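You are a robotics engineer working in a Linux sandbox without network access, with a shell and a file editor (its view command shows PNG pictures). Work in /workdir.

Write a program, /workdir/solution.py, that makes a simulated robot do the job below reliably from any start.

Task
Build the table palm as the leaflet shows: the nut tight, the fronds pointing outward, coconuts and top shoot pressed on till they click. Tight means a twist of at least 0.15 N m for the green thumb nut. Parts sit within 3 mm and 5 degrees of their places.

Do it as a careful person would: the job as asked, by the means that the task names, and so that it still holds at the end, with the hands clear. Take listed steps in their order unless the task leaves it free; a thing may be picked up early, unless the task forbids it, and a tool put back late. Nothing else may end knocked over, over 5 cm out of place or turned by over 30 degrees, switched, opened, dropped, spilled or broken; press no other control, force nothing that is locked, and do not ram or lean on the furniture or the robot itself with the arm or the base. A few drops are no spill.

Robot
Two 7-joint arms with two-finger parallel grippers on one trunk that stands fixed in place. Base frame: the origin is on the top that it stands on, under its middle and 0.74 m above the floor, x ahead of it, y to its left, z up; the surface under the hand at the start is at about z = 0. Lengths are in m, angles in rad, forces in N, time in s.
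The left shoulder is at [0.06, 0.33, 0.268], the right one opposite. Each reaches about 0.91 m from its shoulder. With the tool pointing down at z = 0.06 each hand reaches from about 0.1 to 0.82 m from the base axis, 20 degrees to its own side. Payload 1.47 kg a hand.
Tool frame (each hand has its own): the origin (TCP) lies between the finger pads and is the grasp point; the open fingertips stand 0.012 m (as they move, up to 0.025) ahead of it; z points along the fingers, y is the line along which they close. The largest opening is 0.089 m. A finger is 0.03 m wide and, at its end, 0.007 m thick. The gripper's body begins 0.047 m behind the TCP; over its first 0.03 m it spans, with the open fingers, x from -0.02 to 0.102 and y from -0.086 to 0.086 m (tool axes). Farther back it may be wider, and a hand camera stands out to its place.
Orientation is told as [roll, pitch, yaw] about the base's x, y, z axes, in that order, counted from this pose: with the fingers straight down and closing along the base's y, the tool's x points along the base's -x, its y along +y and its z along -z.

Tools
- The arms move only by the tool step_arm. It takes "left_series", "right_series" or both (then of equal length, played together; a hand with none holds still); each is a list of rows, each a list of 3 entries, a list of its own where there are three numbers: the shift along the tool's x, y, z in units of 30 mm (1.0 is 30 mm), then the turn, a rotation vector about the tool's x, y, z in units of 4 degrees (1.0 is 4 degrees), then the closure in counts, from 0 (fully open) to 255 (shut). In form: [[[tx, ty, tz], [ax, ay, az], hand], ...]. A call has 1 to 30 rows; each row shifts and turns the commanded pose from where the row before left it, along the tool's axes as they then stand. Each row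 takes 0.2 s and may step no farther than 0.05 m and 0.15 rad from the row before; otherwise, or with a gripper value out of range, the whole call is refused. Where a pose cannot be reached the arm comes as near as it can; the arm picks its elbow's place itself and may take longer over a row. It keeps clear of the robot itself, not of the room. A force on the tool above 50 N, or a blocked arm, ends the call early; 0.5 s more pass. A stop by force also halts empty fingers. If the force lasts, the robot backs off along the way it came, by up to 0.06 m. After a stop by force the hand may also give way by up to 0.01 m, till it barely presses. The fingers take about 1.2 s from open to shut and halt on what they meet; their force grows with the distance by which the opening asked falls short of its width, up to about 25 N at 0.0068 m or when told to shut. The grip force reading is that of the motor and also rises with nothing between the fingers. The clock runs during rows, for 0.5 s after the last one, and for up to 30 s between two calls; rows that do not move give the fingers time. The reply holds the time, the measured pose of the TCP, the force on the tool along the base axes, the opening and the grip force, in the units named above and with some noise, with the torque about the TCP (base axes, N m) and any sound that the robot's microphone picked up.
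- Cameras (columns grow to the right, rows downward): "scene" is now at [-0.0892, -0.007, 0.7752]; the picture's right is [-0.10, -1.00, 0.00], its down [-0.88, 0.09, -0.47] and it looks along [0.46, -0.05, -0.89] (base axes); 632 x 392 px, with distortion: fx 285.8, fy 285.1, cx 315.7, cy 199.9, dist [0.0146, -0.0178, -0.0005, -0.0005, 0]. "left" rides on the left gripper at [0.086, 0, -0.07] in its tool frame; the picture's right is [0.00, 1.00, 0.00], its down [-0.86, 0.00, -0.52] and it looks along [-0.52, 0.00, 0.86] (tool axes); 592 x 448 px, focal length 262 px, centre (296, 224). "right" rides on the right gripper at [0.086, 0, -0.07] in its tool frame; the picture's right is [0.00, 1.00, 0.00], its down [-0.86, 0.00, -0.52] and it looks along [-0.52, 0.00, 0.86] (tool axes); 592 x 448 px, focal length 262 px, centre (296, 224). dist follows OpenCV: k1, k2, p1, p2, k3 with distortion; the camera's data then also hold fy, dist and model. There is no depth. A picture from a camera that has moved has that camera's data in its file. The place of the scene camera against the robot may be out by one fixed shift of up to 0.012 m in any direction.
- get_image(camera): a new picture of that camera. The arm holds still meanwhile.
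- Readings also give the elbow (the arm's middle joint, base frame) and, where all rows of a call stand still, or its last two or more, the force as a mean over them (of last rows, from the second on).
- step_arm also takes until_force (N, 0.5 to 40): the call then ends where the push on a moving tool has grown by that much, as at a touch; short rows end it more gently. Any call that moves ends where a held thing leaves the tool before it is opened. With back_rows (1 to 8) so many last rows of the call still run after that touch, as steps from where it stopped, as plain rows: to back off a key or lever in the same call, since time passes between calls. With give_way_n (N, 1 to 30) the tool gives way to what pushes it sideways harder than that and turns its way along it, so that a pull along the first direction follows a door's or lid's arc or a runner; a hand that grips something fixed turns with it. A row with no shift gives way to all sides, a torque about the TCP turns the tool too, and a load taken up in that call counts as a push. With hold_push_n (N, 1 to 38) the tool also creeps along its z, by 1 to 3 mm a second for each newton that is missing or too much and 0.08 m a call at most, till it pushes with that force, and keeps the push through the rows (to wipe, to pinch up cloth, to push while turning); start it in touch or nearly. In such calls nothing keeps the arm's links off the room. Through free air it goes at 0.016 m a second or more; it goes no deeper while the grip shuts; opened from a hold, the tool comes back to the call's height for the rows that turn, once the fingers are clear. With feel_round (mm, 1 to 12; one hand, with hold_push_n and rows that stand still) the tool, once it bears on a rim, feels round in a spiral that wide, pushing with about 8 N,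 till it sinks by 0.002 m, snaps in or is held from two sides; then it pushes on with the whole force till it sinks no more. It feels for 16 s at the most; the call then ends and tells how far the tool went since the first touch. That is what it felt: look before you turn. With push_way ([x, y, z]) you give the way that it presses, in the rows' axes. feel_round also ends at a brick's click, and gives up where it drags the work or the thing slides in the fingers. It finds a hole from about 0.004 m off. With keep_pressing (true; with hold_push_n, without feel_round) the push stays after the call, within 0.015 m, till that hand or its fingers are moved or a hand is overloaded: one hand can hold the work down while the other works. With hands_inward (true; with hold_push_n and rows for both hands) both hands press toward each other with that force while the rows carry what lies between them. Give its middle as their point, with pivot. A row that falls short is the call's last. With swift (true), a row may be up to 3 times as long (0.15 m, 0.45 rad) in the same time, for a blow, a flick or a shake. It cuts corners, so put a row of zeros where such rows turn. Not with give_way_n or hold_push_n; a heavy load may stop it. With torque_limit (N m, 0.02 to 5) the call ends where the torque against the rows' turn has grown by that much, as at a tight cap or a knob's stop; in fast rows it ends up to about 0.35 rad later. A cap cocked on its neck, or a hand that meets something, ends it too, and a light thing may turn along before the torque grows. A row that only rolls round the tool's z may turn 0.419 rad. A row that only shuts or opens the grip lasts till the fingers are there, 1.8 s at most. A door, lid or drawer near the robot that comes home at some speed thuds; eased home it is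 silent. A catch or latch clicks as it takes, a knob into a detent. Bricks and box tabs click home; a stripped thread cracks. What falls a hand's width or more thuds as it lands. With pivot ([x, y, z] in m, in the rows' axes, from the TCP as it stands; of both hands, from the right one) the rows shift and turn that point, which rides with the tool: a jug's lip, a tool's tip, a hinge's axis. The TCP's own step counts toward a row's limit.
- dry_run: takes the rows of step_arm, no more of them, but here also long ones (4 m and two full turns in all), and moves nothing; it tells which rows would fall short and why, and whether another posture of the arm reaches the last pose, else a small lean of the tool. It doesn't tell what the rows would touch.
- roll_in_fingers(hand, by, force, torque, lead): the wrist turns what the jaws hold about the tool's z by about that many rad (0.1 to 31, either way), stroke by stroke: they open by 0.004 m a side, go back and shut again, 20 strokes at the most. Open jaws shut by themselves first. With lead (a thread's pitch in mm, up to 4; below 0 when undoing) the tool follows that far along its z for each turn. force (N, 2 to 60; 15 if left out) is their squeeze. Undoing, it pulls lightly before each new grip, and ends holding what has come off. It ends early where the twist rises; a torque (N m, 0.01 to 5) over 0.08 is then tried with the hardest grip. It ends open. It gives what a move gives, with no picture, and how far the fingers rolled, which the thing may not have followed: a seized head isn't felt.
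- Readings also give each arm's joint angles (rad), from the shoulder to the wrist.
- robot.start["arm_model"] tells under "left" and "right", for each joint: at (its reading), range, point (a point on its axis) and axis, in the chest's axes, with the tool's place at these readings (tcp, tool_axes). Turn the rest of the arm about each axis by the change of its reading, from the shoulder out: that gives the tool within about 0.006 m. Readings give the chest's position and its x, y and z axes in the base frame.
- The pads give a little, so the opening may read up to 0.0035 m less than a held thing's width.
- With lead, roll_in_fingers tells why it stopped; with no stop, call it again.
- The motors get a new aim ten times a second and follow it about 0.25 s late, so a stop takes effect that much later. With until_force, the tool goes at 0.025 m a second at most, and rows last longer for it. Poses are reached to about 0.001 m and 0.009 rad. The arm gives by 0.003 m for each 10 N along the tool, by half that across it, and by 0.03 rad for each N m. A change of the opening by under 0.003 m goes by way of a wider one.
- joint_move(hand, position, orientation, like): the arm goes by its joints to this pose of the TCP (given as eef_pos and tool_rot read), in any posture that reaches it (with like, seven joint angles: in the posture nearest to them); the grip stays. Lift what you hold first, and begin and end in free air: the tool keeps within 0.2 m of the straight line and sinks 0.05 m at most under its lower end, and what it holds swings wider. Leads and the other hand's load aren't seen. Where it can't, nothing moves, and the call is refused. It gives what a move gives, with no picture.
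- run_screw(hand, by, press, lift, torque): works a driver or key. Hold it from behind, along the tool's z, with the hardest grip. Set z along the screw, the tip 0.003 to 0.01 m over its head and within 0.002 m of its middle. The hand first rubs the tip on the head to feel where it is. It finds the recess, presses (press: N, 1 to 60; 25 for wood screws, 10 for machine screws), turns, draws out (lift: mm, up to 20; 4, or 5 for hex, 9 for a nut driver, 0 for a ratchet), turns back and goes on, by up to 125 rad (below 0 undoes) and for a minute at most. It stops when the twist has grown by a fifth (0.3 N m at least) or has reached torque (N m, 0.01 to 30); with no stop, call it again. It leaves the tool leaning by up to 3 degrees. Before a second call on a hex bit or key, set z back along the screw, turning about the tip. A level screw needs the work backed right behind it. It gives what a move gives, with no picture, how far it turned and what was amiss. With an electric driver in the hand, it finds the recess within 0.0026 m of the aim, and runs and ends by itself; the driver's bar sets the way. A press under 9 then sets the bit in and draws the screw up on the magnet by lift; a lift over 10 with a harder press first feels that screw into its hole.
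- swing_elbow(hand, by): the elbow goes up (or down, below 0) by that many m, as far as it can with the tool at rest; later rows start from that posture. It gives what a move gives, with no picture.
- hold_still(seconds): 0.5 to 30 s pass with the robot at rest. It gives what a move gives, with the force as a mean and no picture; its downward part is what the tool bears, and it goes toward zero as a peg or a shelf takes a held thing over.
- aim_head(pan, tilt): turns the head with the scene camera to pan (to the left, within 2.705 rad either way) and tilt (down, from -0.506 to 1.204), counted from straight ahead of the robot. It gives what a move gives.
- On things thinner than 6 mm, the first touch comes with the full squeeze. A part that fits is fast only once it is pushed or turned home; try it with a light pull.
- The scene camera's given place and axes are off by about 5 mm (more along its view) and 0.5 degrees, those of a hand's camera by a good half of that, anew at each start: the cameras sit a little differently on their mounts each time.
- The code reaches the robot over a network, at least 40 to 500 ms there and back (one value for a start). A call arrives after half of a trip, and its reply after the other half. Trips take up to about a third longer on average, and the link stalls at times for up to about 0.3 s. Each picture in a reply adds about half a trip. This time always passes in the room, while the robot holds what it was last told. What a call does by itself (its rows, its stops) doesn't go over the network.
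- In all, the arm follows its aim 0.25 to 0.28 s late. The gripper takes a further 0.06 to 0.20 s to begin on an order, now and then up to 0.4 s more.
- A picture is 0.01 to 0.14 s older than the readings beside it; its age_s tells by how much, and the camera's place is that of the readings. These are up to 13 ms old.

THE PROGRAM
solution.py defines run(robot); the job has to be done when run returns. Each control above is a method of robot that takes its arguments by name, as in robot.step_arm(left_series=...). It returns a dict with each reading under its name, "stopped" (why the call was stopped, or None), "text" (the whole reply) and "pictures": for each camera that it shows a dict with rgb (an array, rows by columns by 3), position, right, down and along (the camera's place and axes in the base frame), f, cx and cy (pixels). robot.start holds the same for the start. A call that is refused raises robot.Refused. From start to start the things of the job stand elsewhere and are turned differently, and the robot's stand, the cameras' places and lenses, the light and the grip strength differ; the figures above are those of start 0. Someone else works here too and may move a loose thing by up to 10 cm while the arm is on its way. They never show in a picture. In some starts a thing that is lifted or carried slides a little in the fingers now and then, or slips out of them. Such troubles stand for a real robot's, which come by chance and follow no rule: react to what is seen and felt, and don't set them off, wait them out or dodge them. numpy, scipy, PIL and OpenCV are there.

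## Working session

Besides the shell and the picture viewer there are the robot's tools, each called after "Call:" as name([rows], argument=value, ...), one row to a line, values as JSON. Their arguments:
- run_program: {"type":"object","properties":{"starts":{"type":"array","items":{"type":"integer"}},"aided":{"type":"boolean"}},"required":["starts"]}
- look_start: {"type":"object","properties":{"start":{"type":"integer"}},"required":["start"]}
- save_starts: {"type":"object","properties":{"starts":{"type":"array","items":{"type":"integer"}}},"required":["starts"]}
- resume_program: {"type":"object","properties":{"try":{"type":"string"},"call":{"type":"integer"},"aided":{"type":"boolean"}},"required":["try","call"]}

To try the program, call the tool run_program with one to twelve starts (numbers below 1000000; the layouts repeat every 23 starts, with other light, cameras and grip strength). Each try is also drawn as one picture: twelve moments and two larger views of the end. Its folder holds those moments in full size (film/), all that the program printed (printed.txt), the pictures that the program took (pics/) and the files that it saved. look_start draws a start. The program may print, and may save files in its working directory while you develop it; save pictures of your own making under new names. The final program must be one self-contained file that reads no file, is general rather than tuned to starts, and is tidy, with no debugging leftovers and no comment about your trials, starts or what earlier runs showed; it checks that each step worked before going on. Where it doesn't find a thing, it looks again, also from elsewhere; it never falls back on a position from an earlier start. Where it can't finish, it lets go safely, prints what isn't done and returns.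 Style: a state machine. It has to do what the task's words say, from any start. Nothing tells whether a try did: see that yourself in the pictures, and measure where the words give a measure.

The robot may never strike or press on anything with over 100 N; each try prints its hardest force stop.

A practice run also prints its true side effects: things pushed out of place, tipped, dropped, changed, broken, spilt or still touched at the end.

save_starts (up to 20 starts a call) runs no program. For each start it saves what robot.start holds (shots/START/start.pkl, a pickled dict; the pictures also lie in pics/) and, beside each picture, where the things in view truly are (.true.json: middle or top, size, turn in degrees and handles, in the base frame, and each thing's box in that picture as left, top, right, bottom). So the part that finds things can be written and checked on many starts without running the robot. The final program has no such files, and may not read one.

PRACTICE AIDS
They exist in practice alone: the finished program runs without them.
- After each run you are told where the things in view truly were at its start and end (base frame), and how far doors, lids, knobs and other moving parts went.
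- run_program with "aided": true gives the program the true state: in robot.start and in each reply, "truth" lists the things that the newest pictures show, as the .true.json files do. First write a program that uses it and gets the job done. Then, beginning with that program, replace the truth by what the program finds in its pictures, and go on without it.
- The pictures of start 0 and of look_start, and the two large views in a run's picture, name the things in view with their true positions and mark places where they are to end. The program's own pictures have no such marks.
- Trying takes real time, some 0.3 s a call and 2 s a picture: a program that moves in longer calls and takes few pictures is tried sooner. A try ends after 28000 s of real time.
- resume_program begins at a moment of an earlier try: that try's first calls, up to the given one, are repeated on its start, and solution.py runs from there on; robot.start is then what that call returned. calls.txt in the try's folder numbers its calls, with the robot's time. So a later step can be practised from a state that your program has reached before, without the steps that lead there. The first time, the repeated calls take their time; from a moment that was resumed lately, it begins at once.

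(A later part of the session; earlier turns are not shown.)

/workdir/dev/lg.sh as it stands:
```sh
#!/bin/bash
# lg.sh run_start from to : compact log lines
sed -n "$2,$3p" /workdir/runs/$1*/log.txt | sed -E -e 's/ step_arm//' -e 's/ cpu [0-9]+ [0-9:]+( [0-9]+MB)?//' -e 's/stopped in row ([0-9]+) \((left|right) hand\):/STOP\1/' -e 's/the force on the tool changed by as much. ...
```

View /workdir/runs/027_start183/film.png

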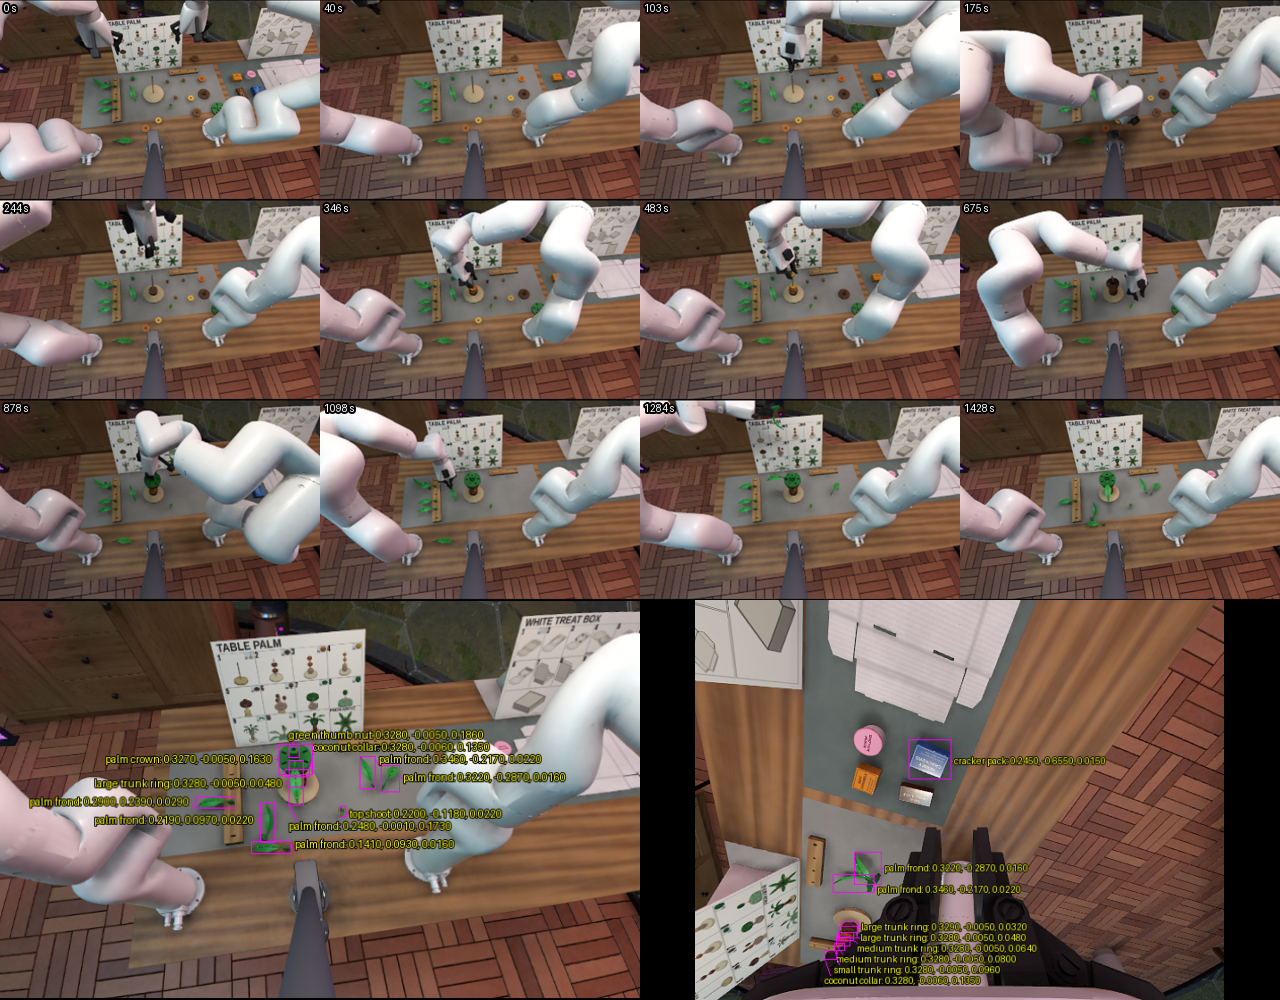

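```bash
cd /workdir/dev; ./lg.sh 027_start183 860 1080 190
```

```text
== check frond call 656
sighting frond 0.53 [-0.5 -0.2 0.6 -0.7 -0.2 0.2]
== choose frond call 657
== locate frond call 657
 #659 1137.9 l n6 [0.3175 0.0011 0.4006] F[1.5 0.6 -0.4] M[-0.01 0.01 -0.01] g0.0128/0 
 #660 1141.8 joint_move {'hand': 'left' 'position': [0.216864088181073 0.7619118153828925 0.3996941955405306] 'orientation': [0.0 0.0 -1.919862177193762] 'like': [-1.221720478144888 -0.03203
 #661 1145.0 joint_move {'hand': 'right' 'position': [0.270017776377814 0.03394853923782733 0.40098533086264465] 'orientation': [0.0 0.0 -2.8788167740649966] 'like': [1.046874018260935 -0.16
 #663 1148.7 r n15 [0.0375 0.1351 0.0871] F[-0.3 -0.5 -0.3] M[0.01 0.02 -0.02] g0.0324/0 
 #672 1153.9 r n17 [0.0569 0.1633 0.0958] F[0.3 0.3 -0.2] M[0.02 0.01 0.0] g0.0324/0 
locate 0.51 survey 0.50
== plan frond call 673
== take frond call 673
step take:r 8.4 e0/0 > put down:r 5.1 e0/0 > take:l 3.4 a-32/10 > mount:l 1.9 a-32/10 open 45 at [ 67. 204. -0.] tool [83. 12. 0.] out [-0.0002 0. 0.04 ]
 #674 1157.4 r n1 [0.0569 0.1634 0.0958] F[0.2 0.3 0.2] M[-0.03 0.0 0.02] g0.0452/0 
 #676 1162.9 r n24 [0.0584 0.1401 0.0897] F[-0.2 0.7 0.4] M[0.05 -0.03 -0.01] g0.0452/0 
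hover 0.60
 refit [-0. 0. 0. 0. 0.2 -0.1]
 #678 1165.7 {uf: 5} r n10 [0.0589 0.141 0.0531] F[-0.5 0.0 0.6] M[0.02 -0.01 0.01] g0.0452/0 
 #679 1166.9 {uf: 5} r n3 [0.0593 0.1423 0.049] F[0.0 0.1 0.4] M[-0.01 0.01 0.02] g0.0452/0 
 #680 1168.3 r n1 [0.0593 0.1423 0.0491] F[-0.3 0.1 0.4] M[0.01 -0.04 0.0] g0.0349/28 
 #681 1169.1 r n1 [0.0593 0.1423 0.0491] F[-0.3 1.1 0.5] M[0.01 0.0 0.01] g0.0349/28 
gap 34.9 of 31.4 [0. 0.7 0.3 4. 3.7 1.4]
in hand 0.49/0.51/0.00 [-0. 0. -0.9 0.1 0.1 0. ]
== lift frond call 682
 #683 1171.1 r n6 [0.0596 0.1411 0.0891] F[0.2 -0.6 -0.5] M[-0.01 0.0 0.01] g0.0349/27 
 #684 1174.7 r n15 [0.0596 0.1411 0.0889] F[-0.9 -0.5 -0.7] M[-0.01 0.01 0.0] g0.0349/28 
load [0.02 0.0 -0.07]
== proceed frond call 684
step put down:r 5.1 e0/0 > take:l 3.4 a-32/10 > mount:l 1.9 a-32/10 open 45 at [ 283. -255. 1.] tool [140. 12. -0.] out None
== put_down frond call 684
 #686 1182.4 r n30 [0.3366 -0.2786 0.0773] F[0.2 1.0 -0.5] M[0.01 0.01 -0.02] g0.0349/28 
 #687 1183.6 r n3 [0.33 -0.2986 0.0767] F[-0.4 -0.5 -0.1] M[-0.02 0.01 0.02] g0.0349/28 
in hand 0.69/0.64/0.49 [ 0. -0.1 0.1 -0.3 -0. 0.3]
 #689 1185.6 {uf: 3} r n6 [0.3312 -0.2967 0.0575] F[0.9 -0.2 0.6] M[0.0 0.0 -0.02] g0.0349/28 
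 #690 1187.0 {uf: 3} r n4 [0.3312 -0.2968 0.052] F[-0.2 0.1 0.1] M[0.01 -0.03 0.03] g0.0349/28 
 #691 1188.7 {uf: 2} r n6 [0.3319 -0.2959 0.0493] F[-1.1 0.4 0.4] M[0.0 -0.02 0.03] g0.0349/28 STOP6 the force on the tool changed by as muc 
 #692 1189.9 r n1 [0.332 -0.296 0.0493] F[-0.9 -0.6 -0.1] M[0.0 0.01 -0.03] g0.0414/0 
 #693 1191.1 r n3 [0.3324 -0.2959 0.0617] F[-0.1 -0.4 -0.5] M[-0.01 0.02 0.0] g0.0414/0 
 #694 1192.7 r n5 [0.3319 -0.296 0.0879] F[0.7 -0.2 -0.4] M[-0.02 0.0 -0.01] g0.0414/0 
== choose frond call 694
== locate frond call 694
 #696 1205.2 r n26 [0.4526 0.294 0.1035] F[0.2 -0.9 0.4] M[-0.01 -0.02 -0.01] g0.0414/0 
 #699 1212.2 r n30 [0.279 0.0273 0.2377] F[0.0 -0.1 0.6] M[0.0 -0.02 -0.05] g0.0414/0 
 #700 1218.8 r n30 [0.442 0.3007 0.1047] F[-0.4 -0.5 0.6] M[0.04 0.01 -0.01] g0.0414/0 
 #701 1219.6 r n1 [0.442 0.3007 0.1052] F[0.1 -0.5 0.0] M[-0.02 0.0 -0.03] g0.0414/0 
locate 0.43 survey 0.55
== plan frond call 702
== take frond call 702
step take:r 7.9 c-180/-9 > hand over:l 5.6 a-32/10 > mount:l 1.9 a-32/10 open 13 at [421. 246. 39.] tool [ 55. 5. -22.] out [ 0.0126 -0.0086 0.037 ]
 #703 1223.3 r n1 [0.442 0.3007 0.1051] F[-0.5 1.1 0.7] M[-0.03 -0.05 0.0] g0.0131/0 
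 #705 1229.1 r n25 [0.4405 0.2441 0.0815] F[0.6 0.6 0.2] M[-0.02 -0.01 0.02] g0.0131/0 
hover 0.46
 refit [-0.2 0.1 -0.1 0. -0.2 -0.1]
 #707 1231.9 {uf: 5} r n10 [0.429 0.2508 0.0479] F[-0.1 0.2 0.0] M[-0.03 0.01 0.0] g0.0131/0 
 #708 1233.1 {uf: 5} r n3 [0.4276 0.2526 0.0436] F[-0.1 -0.4 0.4] M[0.03 -0.01 0.01] g0.0131/0 
 #709 1234.5 r n1 [0.4276 0.2527 0.0436] F[-0.3 0.6 -0.5] M[0.03 0.0 -0.03] g0.0060/27 
 #710 1235.3 r n1 [0.4276 0.2527 0.0436] F[0.1 0.0 0.0] M[-0.01 0.02 0.03] g0.0060/28 
gap 6.0 of 5.8 [ 0.3 -0. -0.2 -1.6 -3.7 -4.1]
in hand 0.37/0.29/0.00 [-0. 0. 1. -0. 1. -0.3]
== lift frond call 711
 #712 1237.3 r n6 [0.4401 0.2447 0.0807] F[0.4 0.0 0.1] M[0.01 0.01 -0.02] g0.0060/27 
 #713 1240.8 r n15 [0.4403 0.2447 0.0808] F[-0.5 0.3 -1.0] M[-0.02 0.0 0.03] g0.0060/28 
load [0.19 0.08 0.03]
== proceed frond call 713
step hand over:l 5.6 a-32/10 > mount:l 1.9 a-32/10 open 20 at [500. -10. 412.] tool [-90. 74. -0.] out [-0. 0.0385 0.011 ]
== hand_over frond call 713
 #715 1248.9 r n30 [0.5001 0.0191 0.2336] F[-0.4 -0.6 0.3] M[0.04 -0.03 -0.01] g0.0060/27 
 #716 1251.9 r n12 [0.5006 -0.012 0.4032] F[-0.4 0.0 -0.1] M[-0.01 -0.03 0.03] g0.0060/27 
in hand 0.25/0.24/0.37 [-0.4 -0.4 -0.1 0.1 1.2 0.2]
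 #718 1253.3 {uf: 5} r n3 [0.5003 -0.0132 0.4031] F[0.2 -0.2 -0.4] M[0.01 0.01 -0.01] g0.0060/27 
 #719 1254.5 {uf: 5} r n3 [0.5001 -0.015 0.4052] F[0.5 0.2 0.1] M[-0.01 0.03 0.01] g0.0060/27 
 #720 1256.2 l n1 [0.2165 0.7622 0.3998] F[0.9 -0.3 -0.5] M[-0.02 0.01 0.03] g0.0199/0 
 #721 1258.3 joint_move {'hand': 'left' 'position': [0.4795348222512653 0.3296532098213747 0.3996941955405306] 'orientation': [0.0 0.0 1.9609859763619124] 'like': [1.3773113176821895e-05 -0.
 #723 1262.1 l n15 [0.4997 0.1491 0.4295] F[0.6 0.4 0.2] M[0.01 -0.02 0.03] g0.0199/0 
 #725 1266.0 {uf: 5} l n10 [0.5005 0.0801 0.4103] F[-1.0 -0.5 -0.2] M[0.0 0.01 -0.02] g0.0199/0 
meet 0.49 [ 0.5 0.3 0.8 -0.1 -0. -0.2]
 #727 1268.9 {uf: 5} l n10 [0.5012 0.0466 0.4029] F[0.6 -0.4 -0.6] M[0.03 0.04 0.02] g0.0199/0 
 #728 1270.1 {uf: 5} l n3 [0.5019 0.043 0.401] F[0.2 -0.1 1.2] M[0.0 -0.05 -0.02] g0.0199/0 
 #729 1271.5 l n1 [0.5012 0.0426 0.4012] F[-2.7 -0.6 1.1] M[0.02 -0.05 -0.06] g0.0059/27 
 #730 1272.3 l n1 [0.5012 0.0425 0.4012] F[-2.1 -0.6 0.8] M[-0.02 -0.02 -0.09] g0.0059/27 
gap 5.9 of 5.8 [ 0.3 -0.2 -0.4 -3.7 4.4 -2.6]
 #731 1273.5 r n1 [0.4997 -0.0151 0.4051] F[-0.5 -0.3 0.1] M[0.02 0.0 0.01] g0.0200/0 
 #732 1275.1 r n5 [0.4985 -0.0547 0.4148] F[-0.4 -0.1 -0.9] M[-0.01 0.01 -0.01] g0.0200/0 
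 #733 1276.5 r n4 [0.4987 -0.1208 0.4335] F[0.5 0.2 -0.6] M[0.02 -0.02 0.0] g0.0200/0 
 #735 1280.0 r n14 [0.4792 -0.3305 0.4042] F[0.3 -0.4 0.2] M[0.0 0.0 -0.01] g0.0200/0 
 #736 1283.7 joint_move {'hand': 'right' 'position': [0.21739387333887386 -0.7616910006449606 0.4009390990991486] 'orientation': [0.0 0.0 1.9198621771937623] 'like': [-1.2219502700437588 -0.
in hand 0.80/0.77/0.00 [-0.1 -0.3 -1. 0.1 0.6 0.3]
== proceed frond call 737
step mount:l 1.8 a-32/10 open 20 at [294. -13. 152.] tool [-33. -32. 0.] out None
== bring frond call 737
 #739 1290.7 l n30 [0.2937 -0.0136 0.2669] F[0.9 -0.5 -0.4] M[-0.04 -0.01 -0.03] g0.0059/27 
 #740 1291.9 l n3 [0.293 -0.0141 0.2477] F[0.0 -0.2 0.5] M[0.01 0.0 0.02] g0.0059/27 
in hand 0.75/0.77/0.80 [-0.2 0. -0. -0.1 1.2 0.5]
target 0.61/0.58 [-0.5 1. 0. 0. -0. -0.1]
 #742 1294.2 {uf: 5} l n7 [0.2942 -0.014 0.2263] F[-0.7 0.1 -0.3] M[-0.02 -0.02 0.0] g0.0059/27 
 #743 1295.6 {uf: 5} l n4 [0.296 -0.0155 0.2211] F[-0.1 0.0 -0.7] M[0.01 0.02 -0.03] g0.0059/27 
== enter frond call 743
over seat [ 0. 0.3 16. 0.6 -2.2 3.2]
 #744 1297.2 {uf: 4} l n12 [0.2963 -0.0158 0.2172] F[0.2 0.9 0.5] M[0.08 0.02 -0.02] g0.0059/27 STOP5 force
 sunk [ 0.4 0.1 12.1 1.3 -2.7 2.7]
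 #745 1299.6 {uf: 9} l n9 [0.2962 -0.0153 0.206] F[-1.5 4.2 3.9] M[0.14 0.06 0.02] g0.0059/27 
 sunk [-0.2 0.8 0.9 6.1 6.2 1.2]
entered at peck 0 [0. 0.]
== seat frond call 745
 #746 1300.9 {uf: 4} l n6 [0.2963 -0.0154 0.206] F[-1.4 1.9 2.0] M[0.04 0.08 0.03] g0.0059/27 STOP3 force
 sunk [-0.2 0.7 0.9 5.7 8.8 0.3]
 #747 1301.9 l n1 [0.2971 -0.0154 0.2064] F[-0.5 -0.9 -0.5] M[0.01 -0.01 0.01] g0.0128/0 
 #748 1303.0 l n3 [0.2982 -0.0156 0.2191] F[0.3 0.0 0.6] M[0.01 -0.02 -0.01] g0.0128/0 
 #749 1304.6 l n5 [0.2966 -0.0167 0.2459] F[-0.1 1.2 0.3] M[0.01 0.01 -0.02] g0.0128/0 
== check frond call 749
sighting frond 0.57 [ 0.2 -0.3 0.1 -0.8 -0.3 0. ]
== choose frond call 750
== locate frond call 750
 #752 1312.7 l n13 [0.2361 0.2415 0.1086] F[0.5 0.0 -0.7] M[0.01 -0.01 0.01] g0.0128/0 
 #755 1316.6 l n15 [0.2423 0.2425 0.1102] F[0.3 -0.6 0.1] M[0.01 -0.02 -0.01] g0.0128/0 
locate 0.64 survey 0.47
== plan frond call 756
== take frond call 756
step take:r 4.0 b0/0 > mount:r 1.9 b0/0 open 23 at [241. 191. 7.] tool [92. -2. -0.] out [0.0002 0. 0.04 ]
 #758 1320.8 l n12 [0.4389 0.1501 0.4] F[-0.2 0.0 0.1] M[0.03 0.0 -0.01] g0.0128/0 
 #759 1324.2 joint_move {'hand': 'left' 'position': [0.21701039325753047 0.761784427996537 0.39987457486923605] 'orientation': [0.0 0.0 -1.919862177193762] 'like': [-1.221720478144888 -0.032
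 #760 1325.0 r n1 [0.2178 -0.7613 0.401] F[1.3 -0.3 1.2] M[-0.04 -0.05 -0.02] g0.0228/0 
 #761 1328.2 joint_move {'hand': 'right' 'position': [0.2700646074090662 0.03429827450602142 0.4009390990991486] 'orientation': [0.0 0.0 -1.7322797532528336] 'like': [1.047009065463137 -0.16
 #763 1331.7 r n14 [0.2408 0.1916 0.0881] F[-0.8 -0.2 -0.1] M[0.03 -0.01 -0.04] g0.0228/0 
hover 0.48
 refit [ 0.2 -0. -0. 0. -0.3 0.1]
 #765 1334.5 {uf: 5} r n10 [0.2419 0.1931 0.0524] F[0.4 -0.2 0.5] M[0.01 -0.01 0.03] g0.0228/0 
 #766 1335.7 {uf: 5} r n3 [0.2409 0.1934 0.0471] F[0.4 0.5 0.8] M[-0.01 -0.02 -0.03] g0.0228/0 
 #767 1337.1 r n1 [0.2409 0.1935 0.0471] F[0.3 0.2 0.1] M[0.03 -0.01 0.0] g0.0096/28 
 #768 1337.8 r n1 [0.2408 0.1934 0.0471] F[0.5 0.0 0.0] M[0.01 -0.02 0.03] g0.0096/28 
gap 9.6 of 9.2 [-0.2 0.5 -0.6 2.4 -8.1 0.3]
in hand 0.29/0.27/0.00 [-0.1 -0.2 1. 0.3 -1.2 -0.2]
== lift frond call 769
 #770 1340.0 r n6 [0.2408 0.1936 0.0881] F[-0.2 -1.3 0.9] M[0.06 0.04 0.03] g0.0091/27 
 #771 1343.6 r n15 [0.2408 0.1937 0.0884] F[0.0 0.1 0.3] M[0.01 0.03 0.01] g0.0091/28 
load [-0.11 0.04 -0.17]
== proceed frond call 771
step mount:r 1.4 b0/0 open 23 at [347. -16. 152.] tool [27. -0. 0.] out None
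== bring frond call 771
 #773 1347.5 r n16 [0.3463 -0.0177 0.2383] F[1.2 1.1 2.5] M[0.02 0.01 0.01] g0.0091/28 
in hand 0.02/0.01/0.29 [-0. 0. 0. 0. -0. 0.]
target 0.72/0.68 [ 0.8 0.8 -0. 0. -0. 0.5]
 #775 1349.1 {uf: 5} r n7 [0.3463 -0.017 0.2379] F[1.4 0.3 1.4] M[-0.02 -0.02 0.02] g0.0091/28 STOP2 the force on the tool changed by as muc 
== back_out frond call 775
 #776 1350.1 r n2 [0.3464 -0.0156 0.2375] F[2.4 -1.3 6.4] M[-0.08 0.06 0.06] g0.0091/27 
!! TROUBLE Setback('the part did not go in')
== recover frond call 776
 #777 1351.1 r n2 [0.3465 -0.0153 0.2373] F[1.9 -0.2 5.0] M[-0.06 -0.01 0.01] g0.0091/28 
== proceed frond call 777
step mount:r 3.1 b0/0 open 23 at [345. -47. 152.] tool [-33. 0. 0.] out None
== bring frond call 777
 #779 1354.3 r n12 [0.3461 -0.0443 0.2366] F[1.8 -0.9 4.2] M[0.06 0.01 -0.02] g0.0091/28 
in hand 0.04/0.05/0.29 [-0. 0. 0. 0. -0. 0.]
target 0.75/0.78 [ 1.5 -0.9 -0. -0. -0. -0.1]
 #781 1355.9 {uf: 5} r n7 [0.3465 -0.0446 0.2361] F[0.6 -0.4 0.1] M[-0.05 -0.03 0.02] g0.0091/28 STOP2 the force on the tool changed by as muc 
== back_out frond call 781
 #782 1356.9 r n2 [0.3465 -0.0445 0.236] F[2.1 -0.9 3.2] M[0.02 -0.03 0.0] g0.0091/28 
!! TROUBLE Setback('the part did not go in')
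== recover frond call 782
 #783 1357.9 r n2 [0.3465 -0.0444 0.236] F[1.4 -0.8 3.1] M[0.03 -0.04 0.02] g0.0091/28 
== proceed frond call 783
step put down:r 1.0 b0/0 open 23 at [133. 42. 1.] tool [ 80. -12. 0.] out None
== put_down frond call 783
 #785 1363.4 r n24 [0.133 0.0494 0.0679] F[-1.1 -2.6 3.1] M[0.18 -0.04 -0.02] g0.0061/27 ['heard: thud']
in hand 0.24/0.02/0.29 [ 6.7 -0.2 7.8 0.2 -11.3 0.2]
 #787 1365.4 {uf: 3} r n4 [0.1338 0.0479 0.0593] F[-0.4 -0.7 -1.2] M[-0.01 0.06 -0.03] g0.0059/27 
 #788 1366.4 {uf: 3} r n4 [0.1338 0.0486 0.0587] F[-0.1 -0.5 1.0] M[-0.05 0.05 0.02] g0.0059/27 STOP2 the force on the tool changed by as muc 
 #789 1367.6 r n1 [0.1338 0.0486 0.0586] F[-0.4 0.0 0.2] M[0.01 -0.01 -0.01] g0.0161/0 
 #790 1368.8 r n3 [0.134 0.0485 0.0708] F[0.1 -0.5 0.1] M[0.02 0.01 -0.04] g0.0161/0 
 #791 1370.4 r n5 [0.1322 0.0483 0.0995] F[0.3 0.9 -0.4] M[-0.03 0.03 0.02] g0.0161/0 
== choose frond call 791
== locate frond call 791
 #793 1379.8 r n15 [0.3769 0.21 0.099] F[-0.7 -0.3 -0.2] M[-0.02 -0.04 0.01] g0.0161/0 
 #796 1385.5 r n24 [0.389 0.2537 0.1078] F[-0.5 -0.3 -0.4] M[0.0 0.0 -0.01] g0.0161/0 
locate 0.52 survey 0.51
== plan frond call 797
== take frond call 797
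step take:r 4.0 b0/0 > mount:r 1.9 b0/0 open 23 at [391. 194. 5.] tool [91. -2. 1.] out [-0.0006 -0. 0.04 ]
 #798 1388.1 r n1 [0.3891 0.2536 0.1078] F[0.2 0.7 0.2] M[-0.01 0.0 -0.04] g0.0226/0 
 #800 1394.4 r n28 [0.3896 0.1966 0.0853] F[-0.3 -0.5 -0.2] M[0.03 0.0 -0.03] g0.0226/0 
hover 0.51
 refit [ 0.1 -0.2 0.2 -0.1 -0.1 0.1]
 #802 1397.2 {uf: 5} r n10 [0.3901 0.1955 0.0495] F[0.3 -0.2 0.6] M[-0.01 0.0 0.02] g0.0226/0 
 #803 1398.4 {uf: 5} r n3 [0.3912 0.1962 0.0463] F[0.1 -0.3 -0.3] M[-0.03 -0.01 -0.03] g0.0226/0 
 #804 1399.8 r n1 [0.3912 0.1963 0.0466] F[0.1 0.7 0.4] M[0.03 0.0 -0.03] g0.0092/28 
 #805 1400.6 r n1 [0.3912 0.1963 0.0466] F[-1.0 1.1 0.1] M[0.04 0.03 0.02] g0.0092/28 
gap 9.2 of 9.2 [ 0.6 0.5 0.3 6.1 -1. 4.7]
in hand 0.34/0.33/0.00 [-0.3 -0.2 -0.1 0.2 -1. -0.1]
== lift frond call 806
 #807 1402.6 r n6 [0.3902 0.1952 0.0864] F[-0.5 -0.6 -0.4] M[0.04 0.06 0.0] g0.0083/28 
 #808 1406.2 r n15 [0.3902 0.1952 0.0862] F[0.2 -0.3 0.3] M[-0.04 0.01 0.01] g0.0083/28 
load [-0.06 -0.23 -0.08]
== proceed frond call 808
step mount:r 1.3 b0/0 open 23 at [347. -16. 152.] tool [27. -0. 0.] out None
== bring frond call 808
 #810 1409.7 r n14 [0.3472 -0.0174 0.2339] F[0.5 0.1 0.9] M[-0.02 -0.02 0.04] g0.0083/28 
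in hand 0.06/0.05/0.34 [ 0. -0. 0. -0. -0. 0.]
target 0.05/0.05 [-2.5 -0.2 0. 0. 0. 1.2]
!! TROUBLE Setback('the palm is not where it stood')
== recover frond call 811
 #812 1411.4 r n2 [0.3472 -0.0174 0.2339] F[-0.1 0.9 -0.6] M[0.02 0.03 -0.01] g0.0083/28 
== proceed frond call 812
step put down:r 1.2 b0/0 open 23 at [ 294. -205. 1.] tool [ 20. -12. 0.] out None
== put_down frond call 812
 #814 1415.0 r n14 [0.2997 -0.2061 0.065] F[-0.2 -0.4 -0.1] M[-0.04 -0.01 0.01] g0.0083/28 
in hand 0.08/0.04/0.34 [ 0. -0. 0. -0. -0. -0.]
 #816 1417.1 {uf: 3} r n6 [0.3015 -0.2023 0.0533] F[-1.0 -0.9 0.7] M[0.0 -0.01 0.0] g0.0083/28 STOP5 the force on the tool changed by as muc 
 #817 1418.1 r n1 [0.3015 -0.2023 0.0532] F[1.0 0.9 -0.3] M[0.04 0.0 0.02] g0.0166/0 
 #818 1419.4 r n3 [0.3012 -0.203 0.0654] F[-0.7 0.1 0.0] M[-0.01 0.01 0.01] g0.0166/0 
 #819 1421.0 r n5 [0.3009 -0.2026 0.0943] F[0.0 0.9 0.3] M[0.02 -0.01 -0.02] g0.0166/0 
== choose frond call 819
== seek_palm frond call 819
 #821 1424.2 r n12 [0.4306 -0.1337 0.401] F[0.7 -0.2 -0.1] M[-0.02 0.04 0.05] g0.0166/0 
!! TROUBLE Setback('no view of the palm')
== recover frond call 821
== choose frond call 821
== seek_palm frond call 821
!! TROUBLE Setback('no view of the palm')
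== recover frond call 821
== choose frond call 821
== seek_palm frond call 821
```

```bash
cd /workdir/dev; export OMP_NUM_THREADS=1 OPENBLAS_NUM_THREADS=1; cat show.py; ls ../runs/027_start183/show | tail -30; python3 show.py 027_start183 755 815 4
```

```text
import sys,glob,cv2,numpy as np
d=glob.glob('/workdir/runs/%s*'%sys.argv[1])[0]; a,b=(int(x) for x in sys.argv[2:4]); cols=int(sys.argv[4]) if len(sys.argv)>4 else 8
ims=[cv2.imread(f) for f in sorted(glob.glob(d+'/show/*.png')) if a<=int(f.split('/')[-1][:4])<=b]; print(len(ims)); ims=ims[:cols*6]
while len(ims)%cols: ims.append(ims[0]*0)
cv2.imwrite('/workdir/v/a.png',np.vstack([np.hstack(ims[i:i+cols]) for i in range(0,len(ims),cols)]))
0677_117.png
0682_118.png
0688_119.png
0702_120.png
0702_121.png
0706_122.png
0711_123.png
0717_124.png
0726_125.png
0726_126.png
0737_127.png
0741_128.png
0741_129.png
0750_130.png
0756_131.png
0756_132.png
0764_133.png
0769_134.png
0774_135.png
0774_136.png
0780_137.png
0780_138.png
0786_139.png
0797_140.png
0797_141.png
0801_142.png
0806_143.png
0811_144.png
0811_145.png
0815_146.png
16
```

View /workdir/v/a.png

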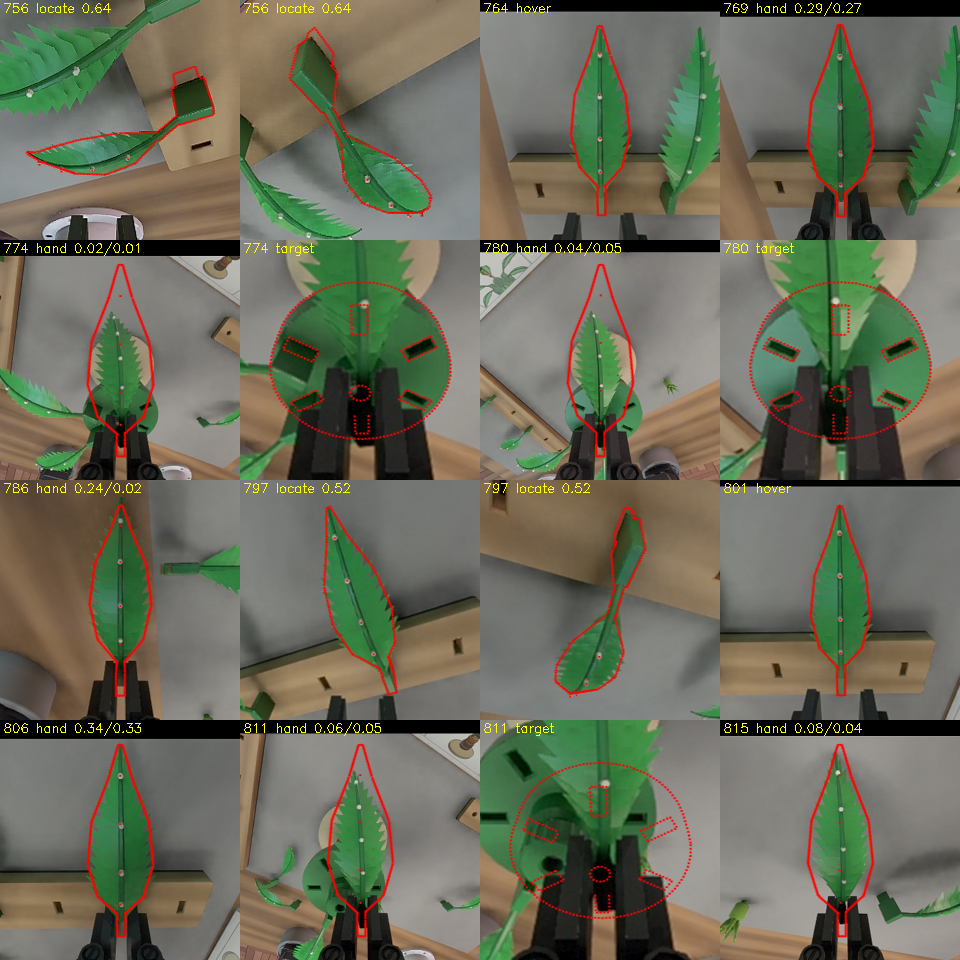

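```bash
cd /workdir/dev; export OMP_NUM_THREADS=1 OPENBLAS_NUM_THREADS=1; ls ../runs/027_start183/pics | tail -22; cat src/f_parts.py; for r in ../runs/02[457]_*; do grep -a -A14 "^step take:. [0-9.]* b" $r/log.txt | grep -a "^step take\|^gap\|^in hand" | tr '\n' ' ' | sed 's/step take/\nstep take/g' | cut -c1-220; done | head -60
```

```text
820_right.json
820_right.png
825_right.json
825_right.png
830_right.json
830_right.png
837_right.json
837_right.png
843_right.json
843_right.png
851_right.json
851_right.png
854_right.json
854_right.png
858_right.json
858_right.png
863_right.json
863_right.png
868_right.json
868_right.png
872_right.json
872_right.png

# ---------------------------------------------------------------- the parts (sizes in mm, z up as built in)

UPRIGHT, UPSIDE_DOWN, ON_SIDE, IN_RACK = (0, 0, -1), (0, 0, 1), (1, 0, 0), (0.03, 0, -1)
RACK_FLOOR = 5.5 * MM
SOCKETS, SLOTS = circle(26 * MM, 8 * MM, 3), circle(30.8 * MM, 14 * MM, 6)


def turned(*profile, corners=24):
    return lathe(*profile, corners=corners) * MM


def hole(radius, z, centre=(0, 0)):
    return circle(radius * MM, z * MM, 16, centre)


def sixfold(points):
    return [carry(turn(z=k * 60 * DEG), np.array(points) * MM) for k in range(6)]


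def ring_shape(name, half_width, dot_radius, colour):
    corner = half_width / np.cos(15 * DEG)
    body = carry(turn(z=15 * DEG), turned((corner, 7.2), (corner, 15.6), corners=12))
    foot = turned((half_width - 4.5, 0), (half_width - 4.5, 7.2))
    dots = carry(turn(z=15 * DEG), circle(dot_radius, 15.9, 12) * MM)
    return Shape(name, [body, foot], colour, [hole(4.3, 15.7)], dots, 30 * DEG, [UPRIGHT, UPSIDE_DOWN, ON_SIDE])


def frond_shape():
    tab, block = grid((-5.7, 5.7), (-1.7, 1.7), (0, 12.2)), grid((-7.9, 7.9), (-2.8, 2.8), (12.2, 33.2))
    stalk = np.vstack([grid((x,), (-1.5, 1.5), (z - 1.5, z + 1.5)) for x, z in ((7.9, 32.4), (18, 39.2))])
    cuts = [np.array([(x, 0, z + 1.3), (x, width, z - droop), (x, -width, z - droop)]) for x, z, width, droop in (
        (18, 39.4, 1.5, 1), (34, 44.8, 12.3, 2.8), (53, 46.5, 15.7, 4.6), (72, 41.5, 12.8, 3.7), (89, 31.5, 5.1, 2.1),
        (101.5, 21.3, 1, 0))]
    solids = [tab, block, stalk] + [np.vstack(pair) for pair in zip(cuts, cuts[1:])]
    beads = np.array([(33.8, 0, 48.1), (53.2, 0, 49.5), (72.6, 0, 44.4), (89.6, 0, 34.6)])
    rests = [(0.2, 0, -0.98), IN_RACK, (-0.09, 0.37, 0.93), (-0.09, -0.37, 0.93), (0.1, 0.91, -0.39),
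             (0.1, -0.91, -0.39)]
    return Shape("frond", [solid * MM for solid in solids], (-0.75, -0.56), [], beads * MM, 360 * DEG, rests)


RINGS = [ring_shape("large ring", 25.1, 21.5, (0.34, -0.24)),
         ring_shape("medium ring", 21.1, 17.5, (0.47, -0.58)),
         ring_shape("small ring", 17.4, 13.5, (0.2, -0.67))]
BASE = Shape("base", [turned((62.3, 0), (62.3, 12), corners=36), turned((60, 12), (25, 23)),
                      turned((4, 23), (4, 186), (3.2, 187), corners=12)], (0.08, -0.22), rests=[UPRIGHT])
COLLAR = Shape("collar", [turned((34.8, 0), (34.8, 8), corners=36), turned((10.8, 8), (10.8, 30))], (0.28, -0.2),
               [hole(4.5, 30)] + [hole(4.0, 8, socket[:2]) for socket in SOCKETS],
               period=120 * DEG, rests=[UPRIGHT, UPSIDE_DOWN, (0.675, 0, 0.737)])
CROWN = Shape("crown", [turned((42.4, 0), (42.4, 14), corners=36), turned((14, 14), (14, 26))], (-0.75, -0.56),
              [hole(4.5, 26)] + sixfold(grid((23.4, 38.2), (-3.5, 3.5), (14,))[[0, 1, 3, 2]]),
              period=60 * DEG, rests=[UPRIGHT, UPSIDE_DOWN, (0.39, 0, 0.92)])
NUT = Shape("nut", [turned((8.6, 0), (8.6, 6.5)), turned((12.6, 6.5), (12.6, 19), (11.6, 20))], (-0.68, -0.51),
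            [hole(4.4, 20)], rests=[UPRIGHT, UPSIDE_DOWN, ON_SIDE])
COCONUT = Shape("coconut", [turned((2.9, 0), (2.9, 6.5), corners=12),
                            turned((4.5, 6.5), (10, 10.9), (10.2, 20.5), (6.3, 25), (1, 28.2))], (0.3, -0.33),
                rests=[UPRIGHT, (0.84, 0, -0.54), ON_SIDE, (0.75, 0, 0.66)])
SHOOT = Shape("top shoot", [turned((3.5, 0), (3.5, 6.5), corners=12), turned((6.8, 6.5), (6.8, 22), (3, 25))]
              + sixfold([(0, 0, 22), (4.9, 0, 30), (7.7, 0, 30), (6.4, 2.4, 30), (6.4, -2.4, 30), (10.8, 0, 44.6)]),
              (-0.4, -0.98), period=60 * DEG, rests=[UPRIGHT, (0.86, 0.5, -0.07)])
FROND = frond_shape()
KIT = {BASE: 1, RINGS[0]: 2, RINGS[1]: 2, RINGS[2]: 2, COLLAR: 1, COCONUT: 3, CROWN: 1, NUT: 1, FROND: 6, SHOOT: 1}
ROD_TOP = 0.187

step take:r 2.5 b-15/0 > put down:r 2.4 b-15/0 > take:l 1.4 a-10/0 > mount:l 0.8 a-10/0 open 34 at [192. 243.  -0.] tool [ 11. -15.  -0.] out [ 0.   -0.    0.04] gap 20.7 of 20.4 [ 0.1 -0.3 -0.8  2.3  3.7 -4.5] in hand 0

step take:l 3.9 b0/0 > mount:l 1.9 b0/0 open 23 at [465. 576.   1.] tool [ 38. -12.  -0.] out [ 0.   -0.    0.04] gap 8.6 of 9.2 [ 0.3 -0.5  0.6  1.7 -1.8  4.1] in hand 0.31/0.31/0.00 [-0.2  0.2  0.1  0.1 -0.7 -0.3] 
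step take:l 4.0 b0/0 > mount:l 1.9 b0/0 open 23 at [254.  70.   1.] tool [-20. -12.   0.] out [0.   0.   0.04] gap 8.6 of 9.2 [ 0.2  0.7  0.1  4.2  1.7 -0.9] in hand 0.37/0.36/0.00 [ 0.2  0.   0.5  0.1 -0.4  0.1] 
step take:l 4.0 b0/0 > mount:l 1.9 b0/0 open 23 at [613. 416.   7.] tool [44. -2.  2.] out [-0.0008  0.0008  0.04  ] gap 8.5 of 9.2 [-0.2 -0.3  0.3 -1.  -0.7  0.9] in hand 0.40/0.41/0.00 [ 0.3  0.2  0.5 -0.  -0.3 -0. ] 
step take:l 5.1 b0/0 > mount:l 3.0 b0/0 open 23 at [648. 380.   7.] tool [43. -3.  1.] out [-0.0004  0.0005  0.04  ] gap 8.3 of 9.2 [-0.1 -0.  -0.4  3.1  0.3 -1.2] in hand 0.37/0.41/0.00 [ 0.2  0.3  0.2  0.  -0.1 -0.3] 

step take:l 4.9 b0/0 > mount:l 2.9 b0/0 open 23 at [338. 794.   1.] tool [ 57. -12.   0.] out [-0.0002  0.0001  0.04  ] gap 8.7 of 9.2 [-0.3  0.3 -0.3  4.9  4.3 -2.8] in hand 0.34/0.33/0.00 [ 0.3  0.   0.1  0.  -0.6  0. 
step take:l 5.0 b0/0 > mount:l 2.0 b0/0 open 23 at [120. 572.   1.] tool [-46.  12.   0.] out [0.0002 0.0002 0.04  ] gap 8.6 of 9.2 [ 0.6  0.4  0.   0.2  0.2 -1.3] in hand 0.49/0.55/0.00 [ 0.5  0.  -1.3 -0.5  0.1  0.2] 

step take:l 1.7 b-30/0 > put down:l 1.1 b-30/0 > take:l 0.0 a0/0 > mount:l 0.0 a0/0 open 39 at [213. 395.   0.] tool [ 31. -30.  -0.] out [ 0.   -0.    0.04] gap 24.4 of 25.2 [ 0.1  0.5  0.5  6.6 -2.6  1.5] in hand 0.47/
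step take:r 4.2 b0/0 > mount:r 2.1 b0/0 open 23 at [311. 286.   5.] tool [90. -2.  1.] out [-0.0009 -0.      0.04  ] gap 8.4 of 9.2 [ 0.2 -0.9 -0.4 -0.2  3.7  6.5] in hand 0.31/0.35/0.00 [-0.4  0.   0.1  0.  -0.9 -0.1] 

step take:r 3.6 b0/0 > mount:r 1.5 b0/0 open 23 at [101.  83.  -1.] tool [130. -11.   1.] out [-0.0003 -0.0003  0.04  ] gap 8.9 of 9.2 [ 0.5  0.3 -0.3 -1.6  1.4 -4.7] in hand 0.32/0.35/0.00 [-0.9 -0.  -0.6 -0.2 -0.9  0.2
step take:r 6.4 b0/0 > mount:r 4.2 b0/0 open 23 at [260. 285.   6.] tool [90. -2. -0.] out [ 0.0001 -0.      0.04  ] gap 8.9 of 9.2 [-0.2  0.3 -0.6  3.3 -0.1 -3.9] in hand 0.34/0.35/0.00 [-0.1 -0.1  0.2  0.1 -0.6 -0.1] 
step take:l 6.4 b0/0 > mount:l 3.8 b0/0 open 23 at [630. 382.   1.] tool [12. 12.  0.] out [-0.      0.0001  0.04  ] gap 8.6 of 9.2 [ 0.4  0.4 -0.7  5.7  0.5  2. ] in hand 0.31/0.34/0.00 [0.4 0.  1.  0.3 1.2 0.3] 

step take:r 5.6 b0/0 > mount:r 3.5 b0/0 open 23 at [260. 135.   5.] tool [90. -2.  1.] out [-0.0004  0.      0.04  ] gap 9.0 of 9.2 [-0.   0.5  0.3  0.5 -1.   0.3] in hand 0.30/0.30/0.00 [-0.2 -0.   0.3 -0.1 -0.8 -0. ] 

step take:r 5.9 b60/0 > put down:r 2.7 b60/0 > take:l 1.4 a-10/-7 > mount:l 0.3 a-10/-7 open 34 at [339.  29.   1.] tool [ -6.   4. -12.] out [-0.0008 -0.0084  0.0391] gap 20.1 of 20.4 [-0.4  1.5  0.9  0.8  0.9 -5.4] in 
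step take:l 4.0 b0/0 > mount:l 1.9 b0/0 open 23 at [360. 453.   1.] tool [ 29. -11.  -0.] out [ 0.0001 -0.0002  0.04  ] gap 8.9 of 9.2 [-0.2  0.8 -1.4 -5.5  1.  -0.4] in hand 0.36/0.36/0.00 [-0.1 -0.1  0.2  0.2 -0.6  0. 
step take:r 3.7 b90/9 > hand over:l 2.2 a0/0 > mount:l 0.0 a0/0 open 28 at [356.  46.   5.] tool [133.   5.  -1.] out [0.0003 0.0003 0.04  ] gap 13.9 of 13.6 [0.3 0.8 0.3 0.3 4.7 1. ] in hand 0.31/0.27/0.00 [-0.   0.2 -0

step take:l 3.9 b0/0 > mount:l 1.7 b0/0 open 23 at [291.  56.   1.] tool [-142.  -12.    0.] out [ 0.   -0.    0.04] gap 8.4 of 9.2 [ 0.7  0.1  0.  -6.6 -0.5 -6.2] in hand 0.36/0.36/0.00 [-0.  -0.3 -0.2  0.2 -0.5  0. ] 

step take:l 3.3 b-30/0 > put down:l 1.9 b-30/0 > take:l 0.9 a0/0 > mount:l 0.0 a0/0 open 32 at [465. 359.  -0.] tool [-120.  -30.    0.] out [ 0.   -0.    0.04] gap 24.4 of 25.2 [-0.4 -0.6  0.5  6.4 -1.8 -3.1] in hand 0.
step take:l 4.7 b0/0 > mount:l 2.5 b0/0 open 23 at [461. 569.   0.] tool [162.  -1.   0.] out [-0.     -0.0001  0.04  ] 
step take:l 4.5 b0/0 > mount:l 2.5 b0/0 open 23 at [444. 689.   1.] tool [ 53. -11.   0.] out [-0.0001  0.      0.04  ] gap 8.2 of 9.2 [-0.  -0.1  0.1  1.3 -0.8 -4.3] in hand 0.36/0.37/0.00 [ 0.7 -0.1  0.4  0.1  0.3 -0.2
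step take:l 10.9 b0/0 > mount:l 5.4 b0/0 open 23 at [460. 569.  -0.] tool [162.  -1.   1.] out [-0.0002 -0.0005  0.04  ] 
step take:l 15.5 b0/0 > mount:l 7.0 b0/0 open 23 at [460. 569.   0.] tool [162.  -1.   0.] out [-0.0001 -0.0003  0.04  ] 
step take:l 20.2 b0/0 > mount:l 8.6 b0/0 open 23 at [460. 569.  -0.] tool [162.  -1.   1.] out [-0.0001 -0.0004  0.04  ] 
step take:l 24.9 b0/0 > mount:l 10.2 b0/0 open 23 at [460. 569.  -0.] tool [162.  -1.   0.] out [-0.   -0.    0.04] 
step take:l 29.6 b0/0 > mount:l 11.8 b0/0 open 23 at [460. 569.  -0.] tool [162.  -1.   0.] out [-0.0001 -0.0003  0.04  ] 
step take:l 34.3 b0/0 > mount:l 13.4 b0/0 open 23 at [460. 569.  -0.] tool [162.  -1.   0.] out [-0.     -0.0001  0.04  ] 
step take:l 39.0 b0/0 > mount:l 15.0 b0/0 open 23 at [460. 569.  -0.] tool [162.  -1.   0.] out [-0.     -0.0001  0.04  ] 
step take:l 43.7 b0/0 > mount:l 16.6 b0/0 open 23 at [460. 569.  -0.] tool [162.  -1.   1.] out [-0.0001 -0.0004  0.04  ] 
step take:l 48.5 b0/0 > mount:l 18.2 b0/0 open 23 at [460. 569.  -0.] tool [162.  -1.   1.] out [-0.0002 -0.0005  0.04  ] 
step take:l 53.1 b0/0 > mount:l 19.8 b0/0 open 23 at [460. 569.   0.] tool [162.  -1.  -0.] out [0.     0.0001 0.04  ] 
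step take:l 57.8 b0/0 > mount:l 21.4 b0/0 open 23 at [460. 569.  -0.] tool [162.  -1.   1.] out [-0.0002 -0.0005  0.04  ] 
step take:l 62.5 b0/0 > mount:l 23.0 b0/0 open 23 at [460. 569.   0.] tool [162.  -1.   0.] out [-0.0001 -0.0003  0.04  ] 
step take:l 67.2 b0/0 > mount:l 24.6 b0/0 open 23 at [460. 569.  -0.] tool [162.  -1.   1.] out [-0.0001 -0.0004  0.04  ] 

step take:r 3.7 b0/0 > mount:r 1.6 b0/0 open 23 at [355. 156.   6.] tool [85. -2.  1.] out [-0.0008  0.0001  0.04  ] gap 8.8 of 9.2 [-0.7  0.1  0.4  3.1  5.8  5.4] in hand 0.36/0.34/0.00 [ 0.3  0.   0.6  0.  -0.7  0.1] 
step take:r 3.9 b0/0 > mount:r 1.9 b0/0 open 23 at [304. 160.   6.] tool [85. -2.  0.] out [-0.0002  0.      0.04  ] gap 8.4 of 9.2 [-0.6 -0.1 -0.1  2.5 -2.8  5.7] in hand 0.35/0.35/0.00 [-0.1  0.1  0.2 -0.2 -0.8  0.4] 

step take:l 3.9 b0/0 > mount:l 1.9 b0/0 open 23 at [338. 794.   1.] tool [ 57. -12.  -0.] out [ 0.0001 -0.0001  0.04  ] gap 8.5 of 9.2 [ 0.   0.2  0.1 -3.9 -4.3  1.7] in hand 0.37/0.37/0.00 [-0.   0.1  0.   0.  -0.3 -0.3
step take:l 4.0 b0/0 > mount:l 1.9 b0/0 open 23 at [481. 726.   1.] tool [ 53. -11.   0.] out [-0.0001  0.0001  0.04  ] gap 8.9 of 9.2 [ 0.3  0.3 -0.1 -5.8  4.3  1.3] in hand 0.32/0.33/0.00 [-0.3  0.1  0.   0.  -0.5 -0.2
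step take:l 4.9 b0/0 > mount:l 2.0 b0/0 open 23 at [121. 572.   1.] tool [133. -12.  -0.] out [0.0001 0.0001 0.04  ] gap 8.8 of 9.2 [ 0.1  0.3 -0.3  3.9 -2.1 -0.9] in hand 0.38/0.37/0.00 [ 0.1  0.   0.   0.2 -1.  -0.4] 

step take:r 5.4 b75/0 > put down:r 4.5 b75/0 > take:r 3.3 a-10/-7 > mount:r 0.5 a-10/-7 open 34 at [233.  27.   8.] tool [166. -12.  -0.] out [0.   0.   0.04] gap 20.6 of 20.4 [-0.3 -0.4 -0.   0.4  1.1 -1.7] in hand 0.54
step take:l 1.7 b-30/0 > put down:l 1.1 b-30/0 > take:l 0.0 a0/0 > mount:l 0.0 a0/0 open 39 at [213. 395.  -0.] tool [ 29. -30.   0.] out [-0.    0.    0.04] gap 24.8 of 25.2 [-0.   0.5 -0.3 -1.   5.6 -0.1] in hand 0.54/
step take:r 3.8 b0/0 > mount:r 1.6 b0/0 open 23 at [469. 180.  -0.] tool [170. -11.   0.] out [-0.     -0.0001  0.04  ] gap 9.0 of 9.2 [ 0.3  0.5 -0.1  0.2 -1.1  5.7] in hand 0.38/0.35/0.00 [-0.2  0.   0.  -0.1 -0.9  0. 

step take:r 5.7 b0/0 > mount:r 3.6 b0/0 open 23 at [107.  82.  -0.] tool [119. -11.  -0.] out [0.0001 0.0001 0.04  ] gap 9.2 of 9.2 [-0.  -0.2 -0.   0.3  0.8  4.5] in hand 0.36/0.37/0.00 [-0.4 -0.1  0.1  0.2 -1.1  0.2] 
step take:r 5.8 b0/0 > mount:r 3.6 b0/0 open 23 at [319. 296.  -0.] tool [161.  12.   0.] out [-0.     -0.0001  0.04  ] gap 9.1 of 9.2 [-0.5  0.6  0.4 -0.3  1.   7.4] in hand 0.67/0.71/0.00 [ 0.5 -0.1 -1.4  0.4 -0.1 -1. 

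step take:l 2.5 b-30/0 > put down:l 1.9 b-30/0 > take:l 0.9 a0/0 > mount:l 0.1 a0/0 open 39 at [465. 359.  -0.] tool [-120.  -30.    0.] out [ 0.   -0.    0.04] gap 24.7 of 25.2 [ 0.1 -0.4  0.1  2.5  1.5 -1.7] in hand 0.
step take:l 4.7 b0/0 > mount:l 2.5 b0/0 open 23 at [460. 568.  -0.] tool [162.  -1.  -0.] out [0.0001 0.0002 0.04  ] 
step take:l 4.5 b0/0 > mount:l 2.5 b0/0 open 23 at [444. 689.   1.] tool [ 52. -12.  -0.] out [ 0.   -0.    0.04] gap 8.5 of 9.2 [-0.1 -0.2 -0.3  8.  -2.  -5.8] in hand 0.31/0.35/0.00 [ 0.3  0.4  0.4 -0.3 -0.3 -0.3] 
```

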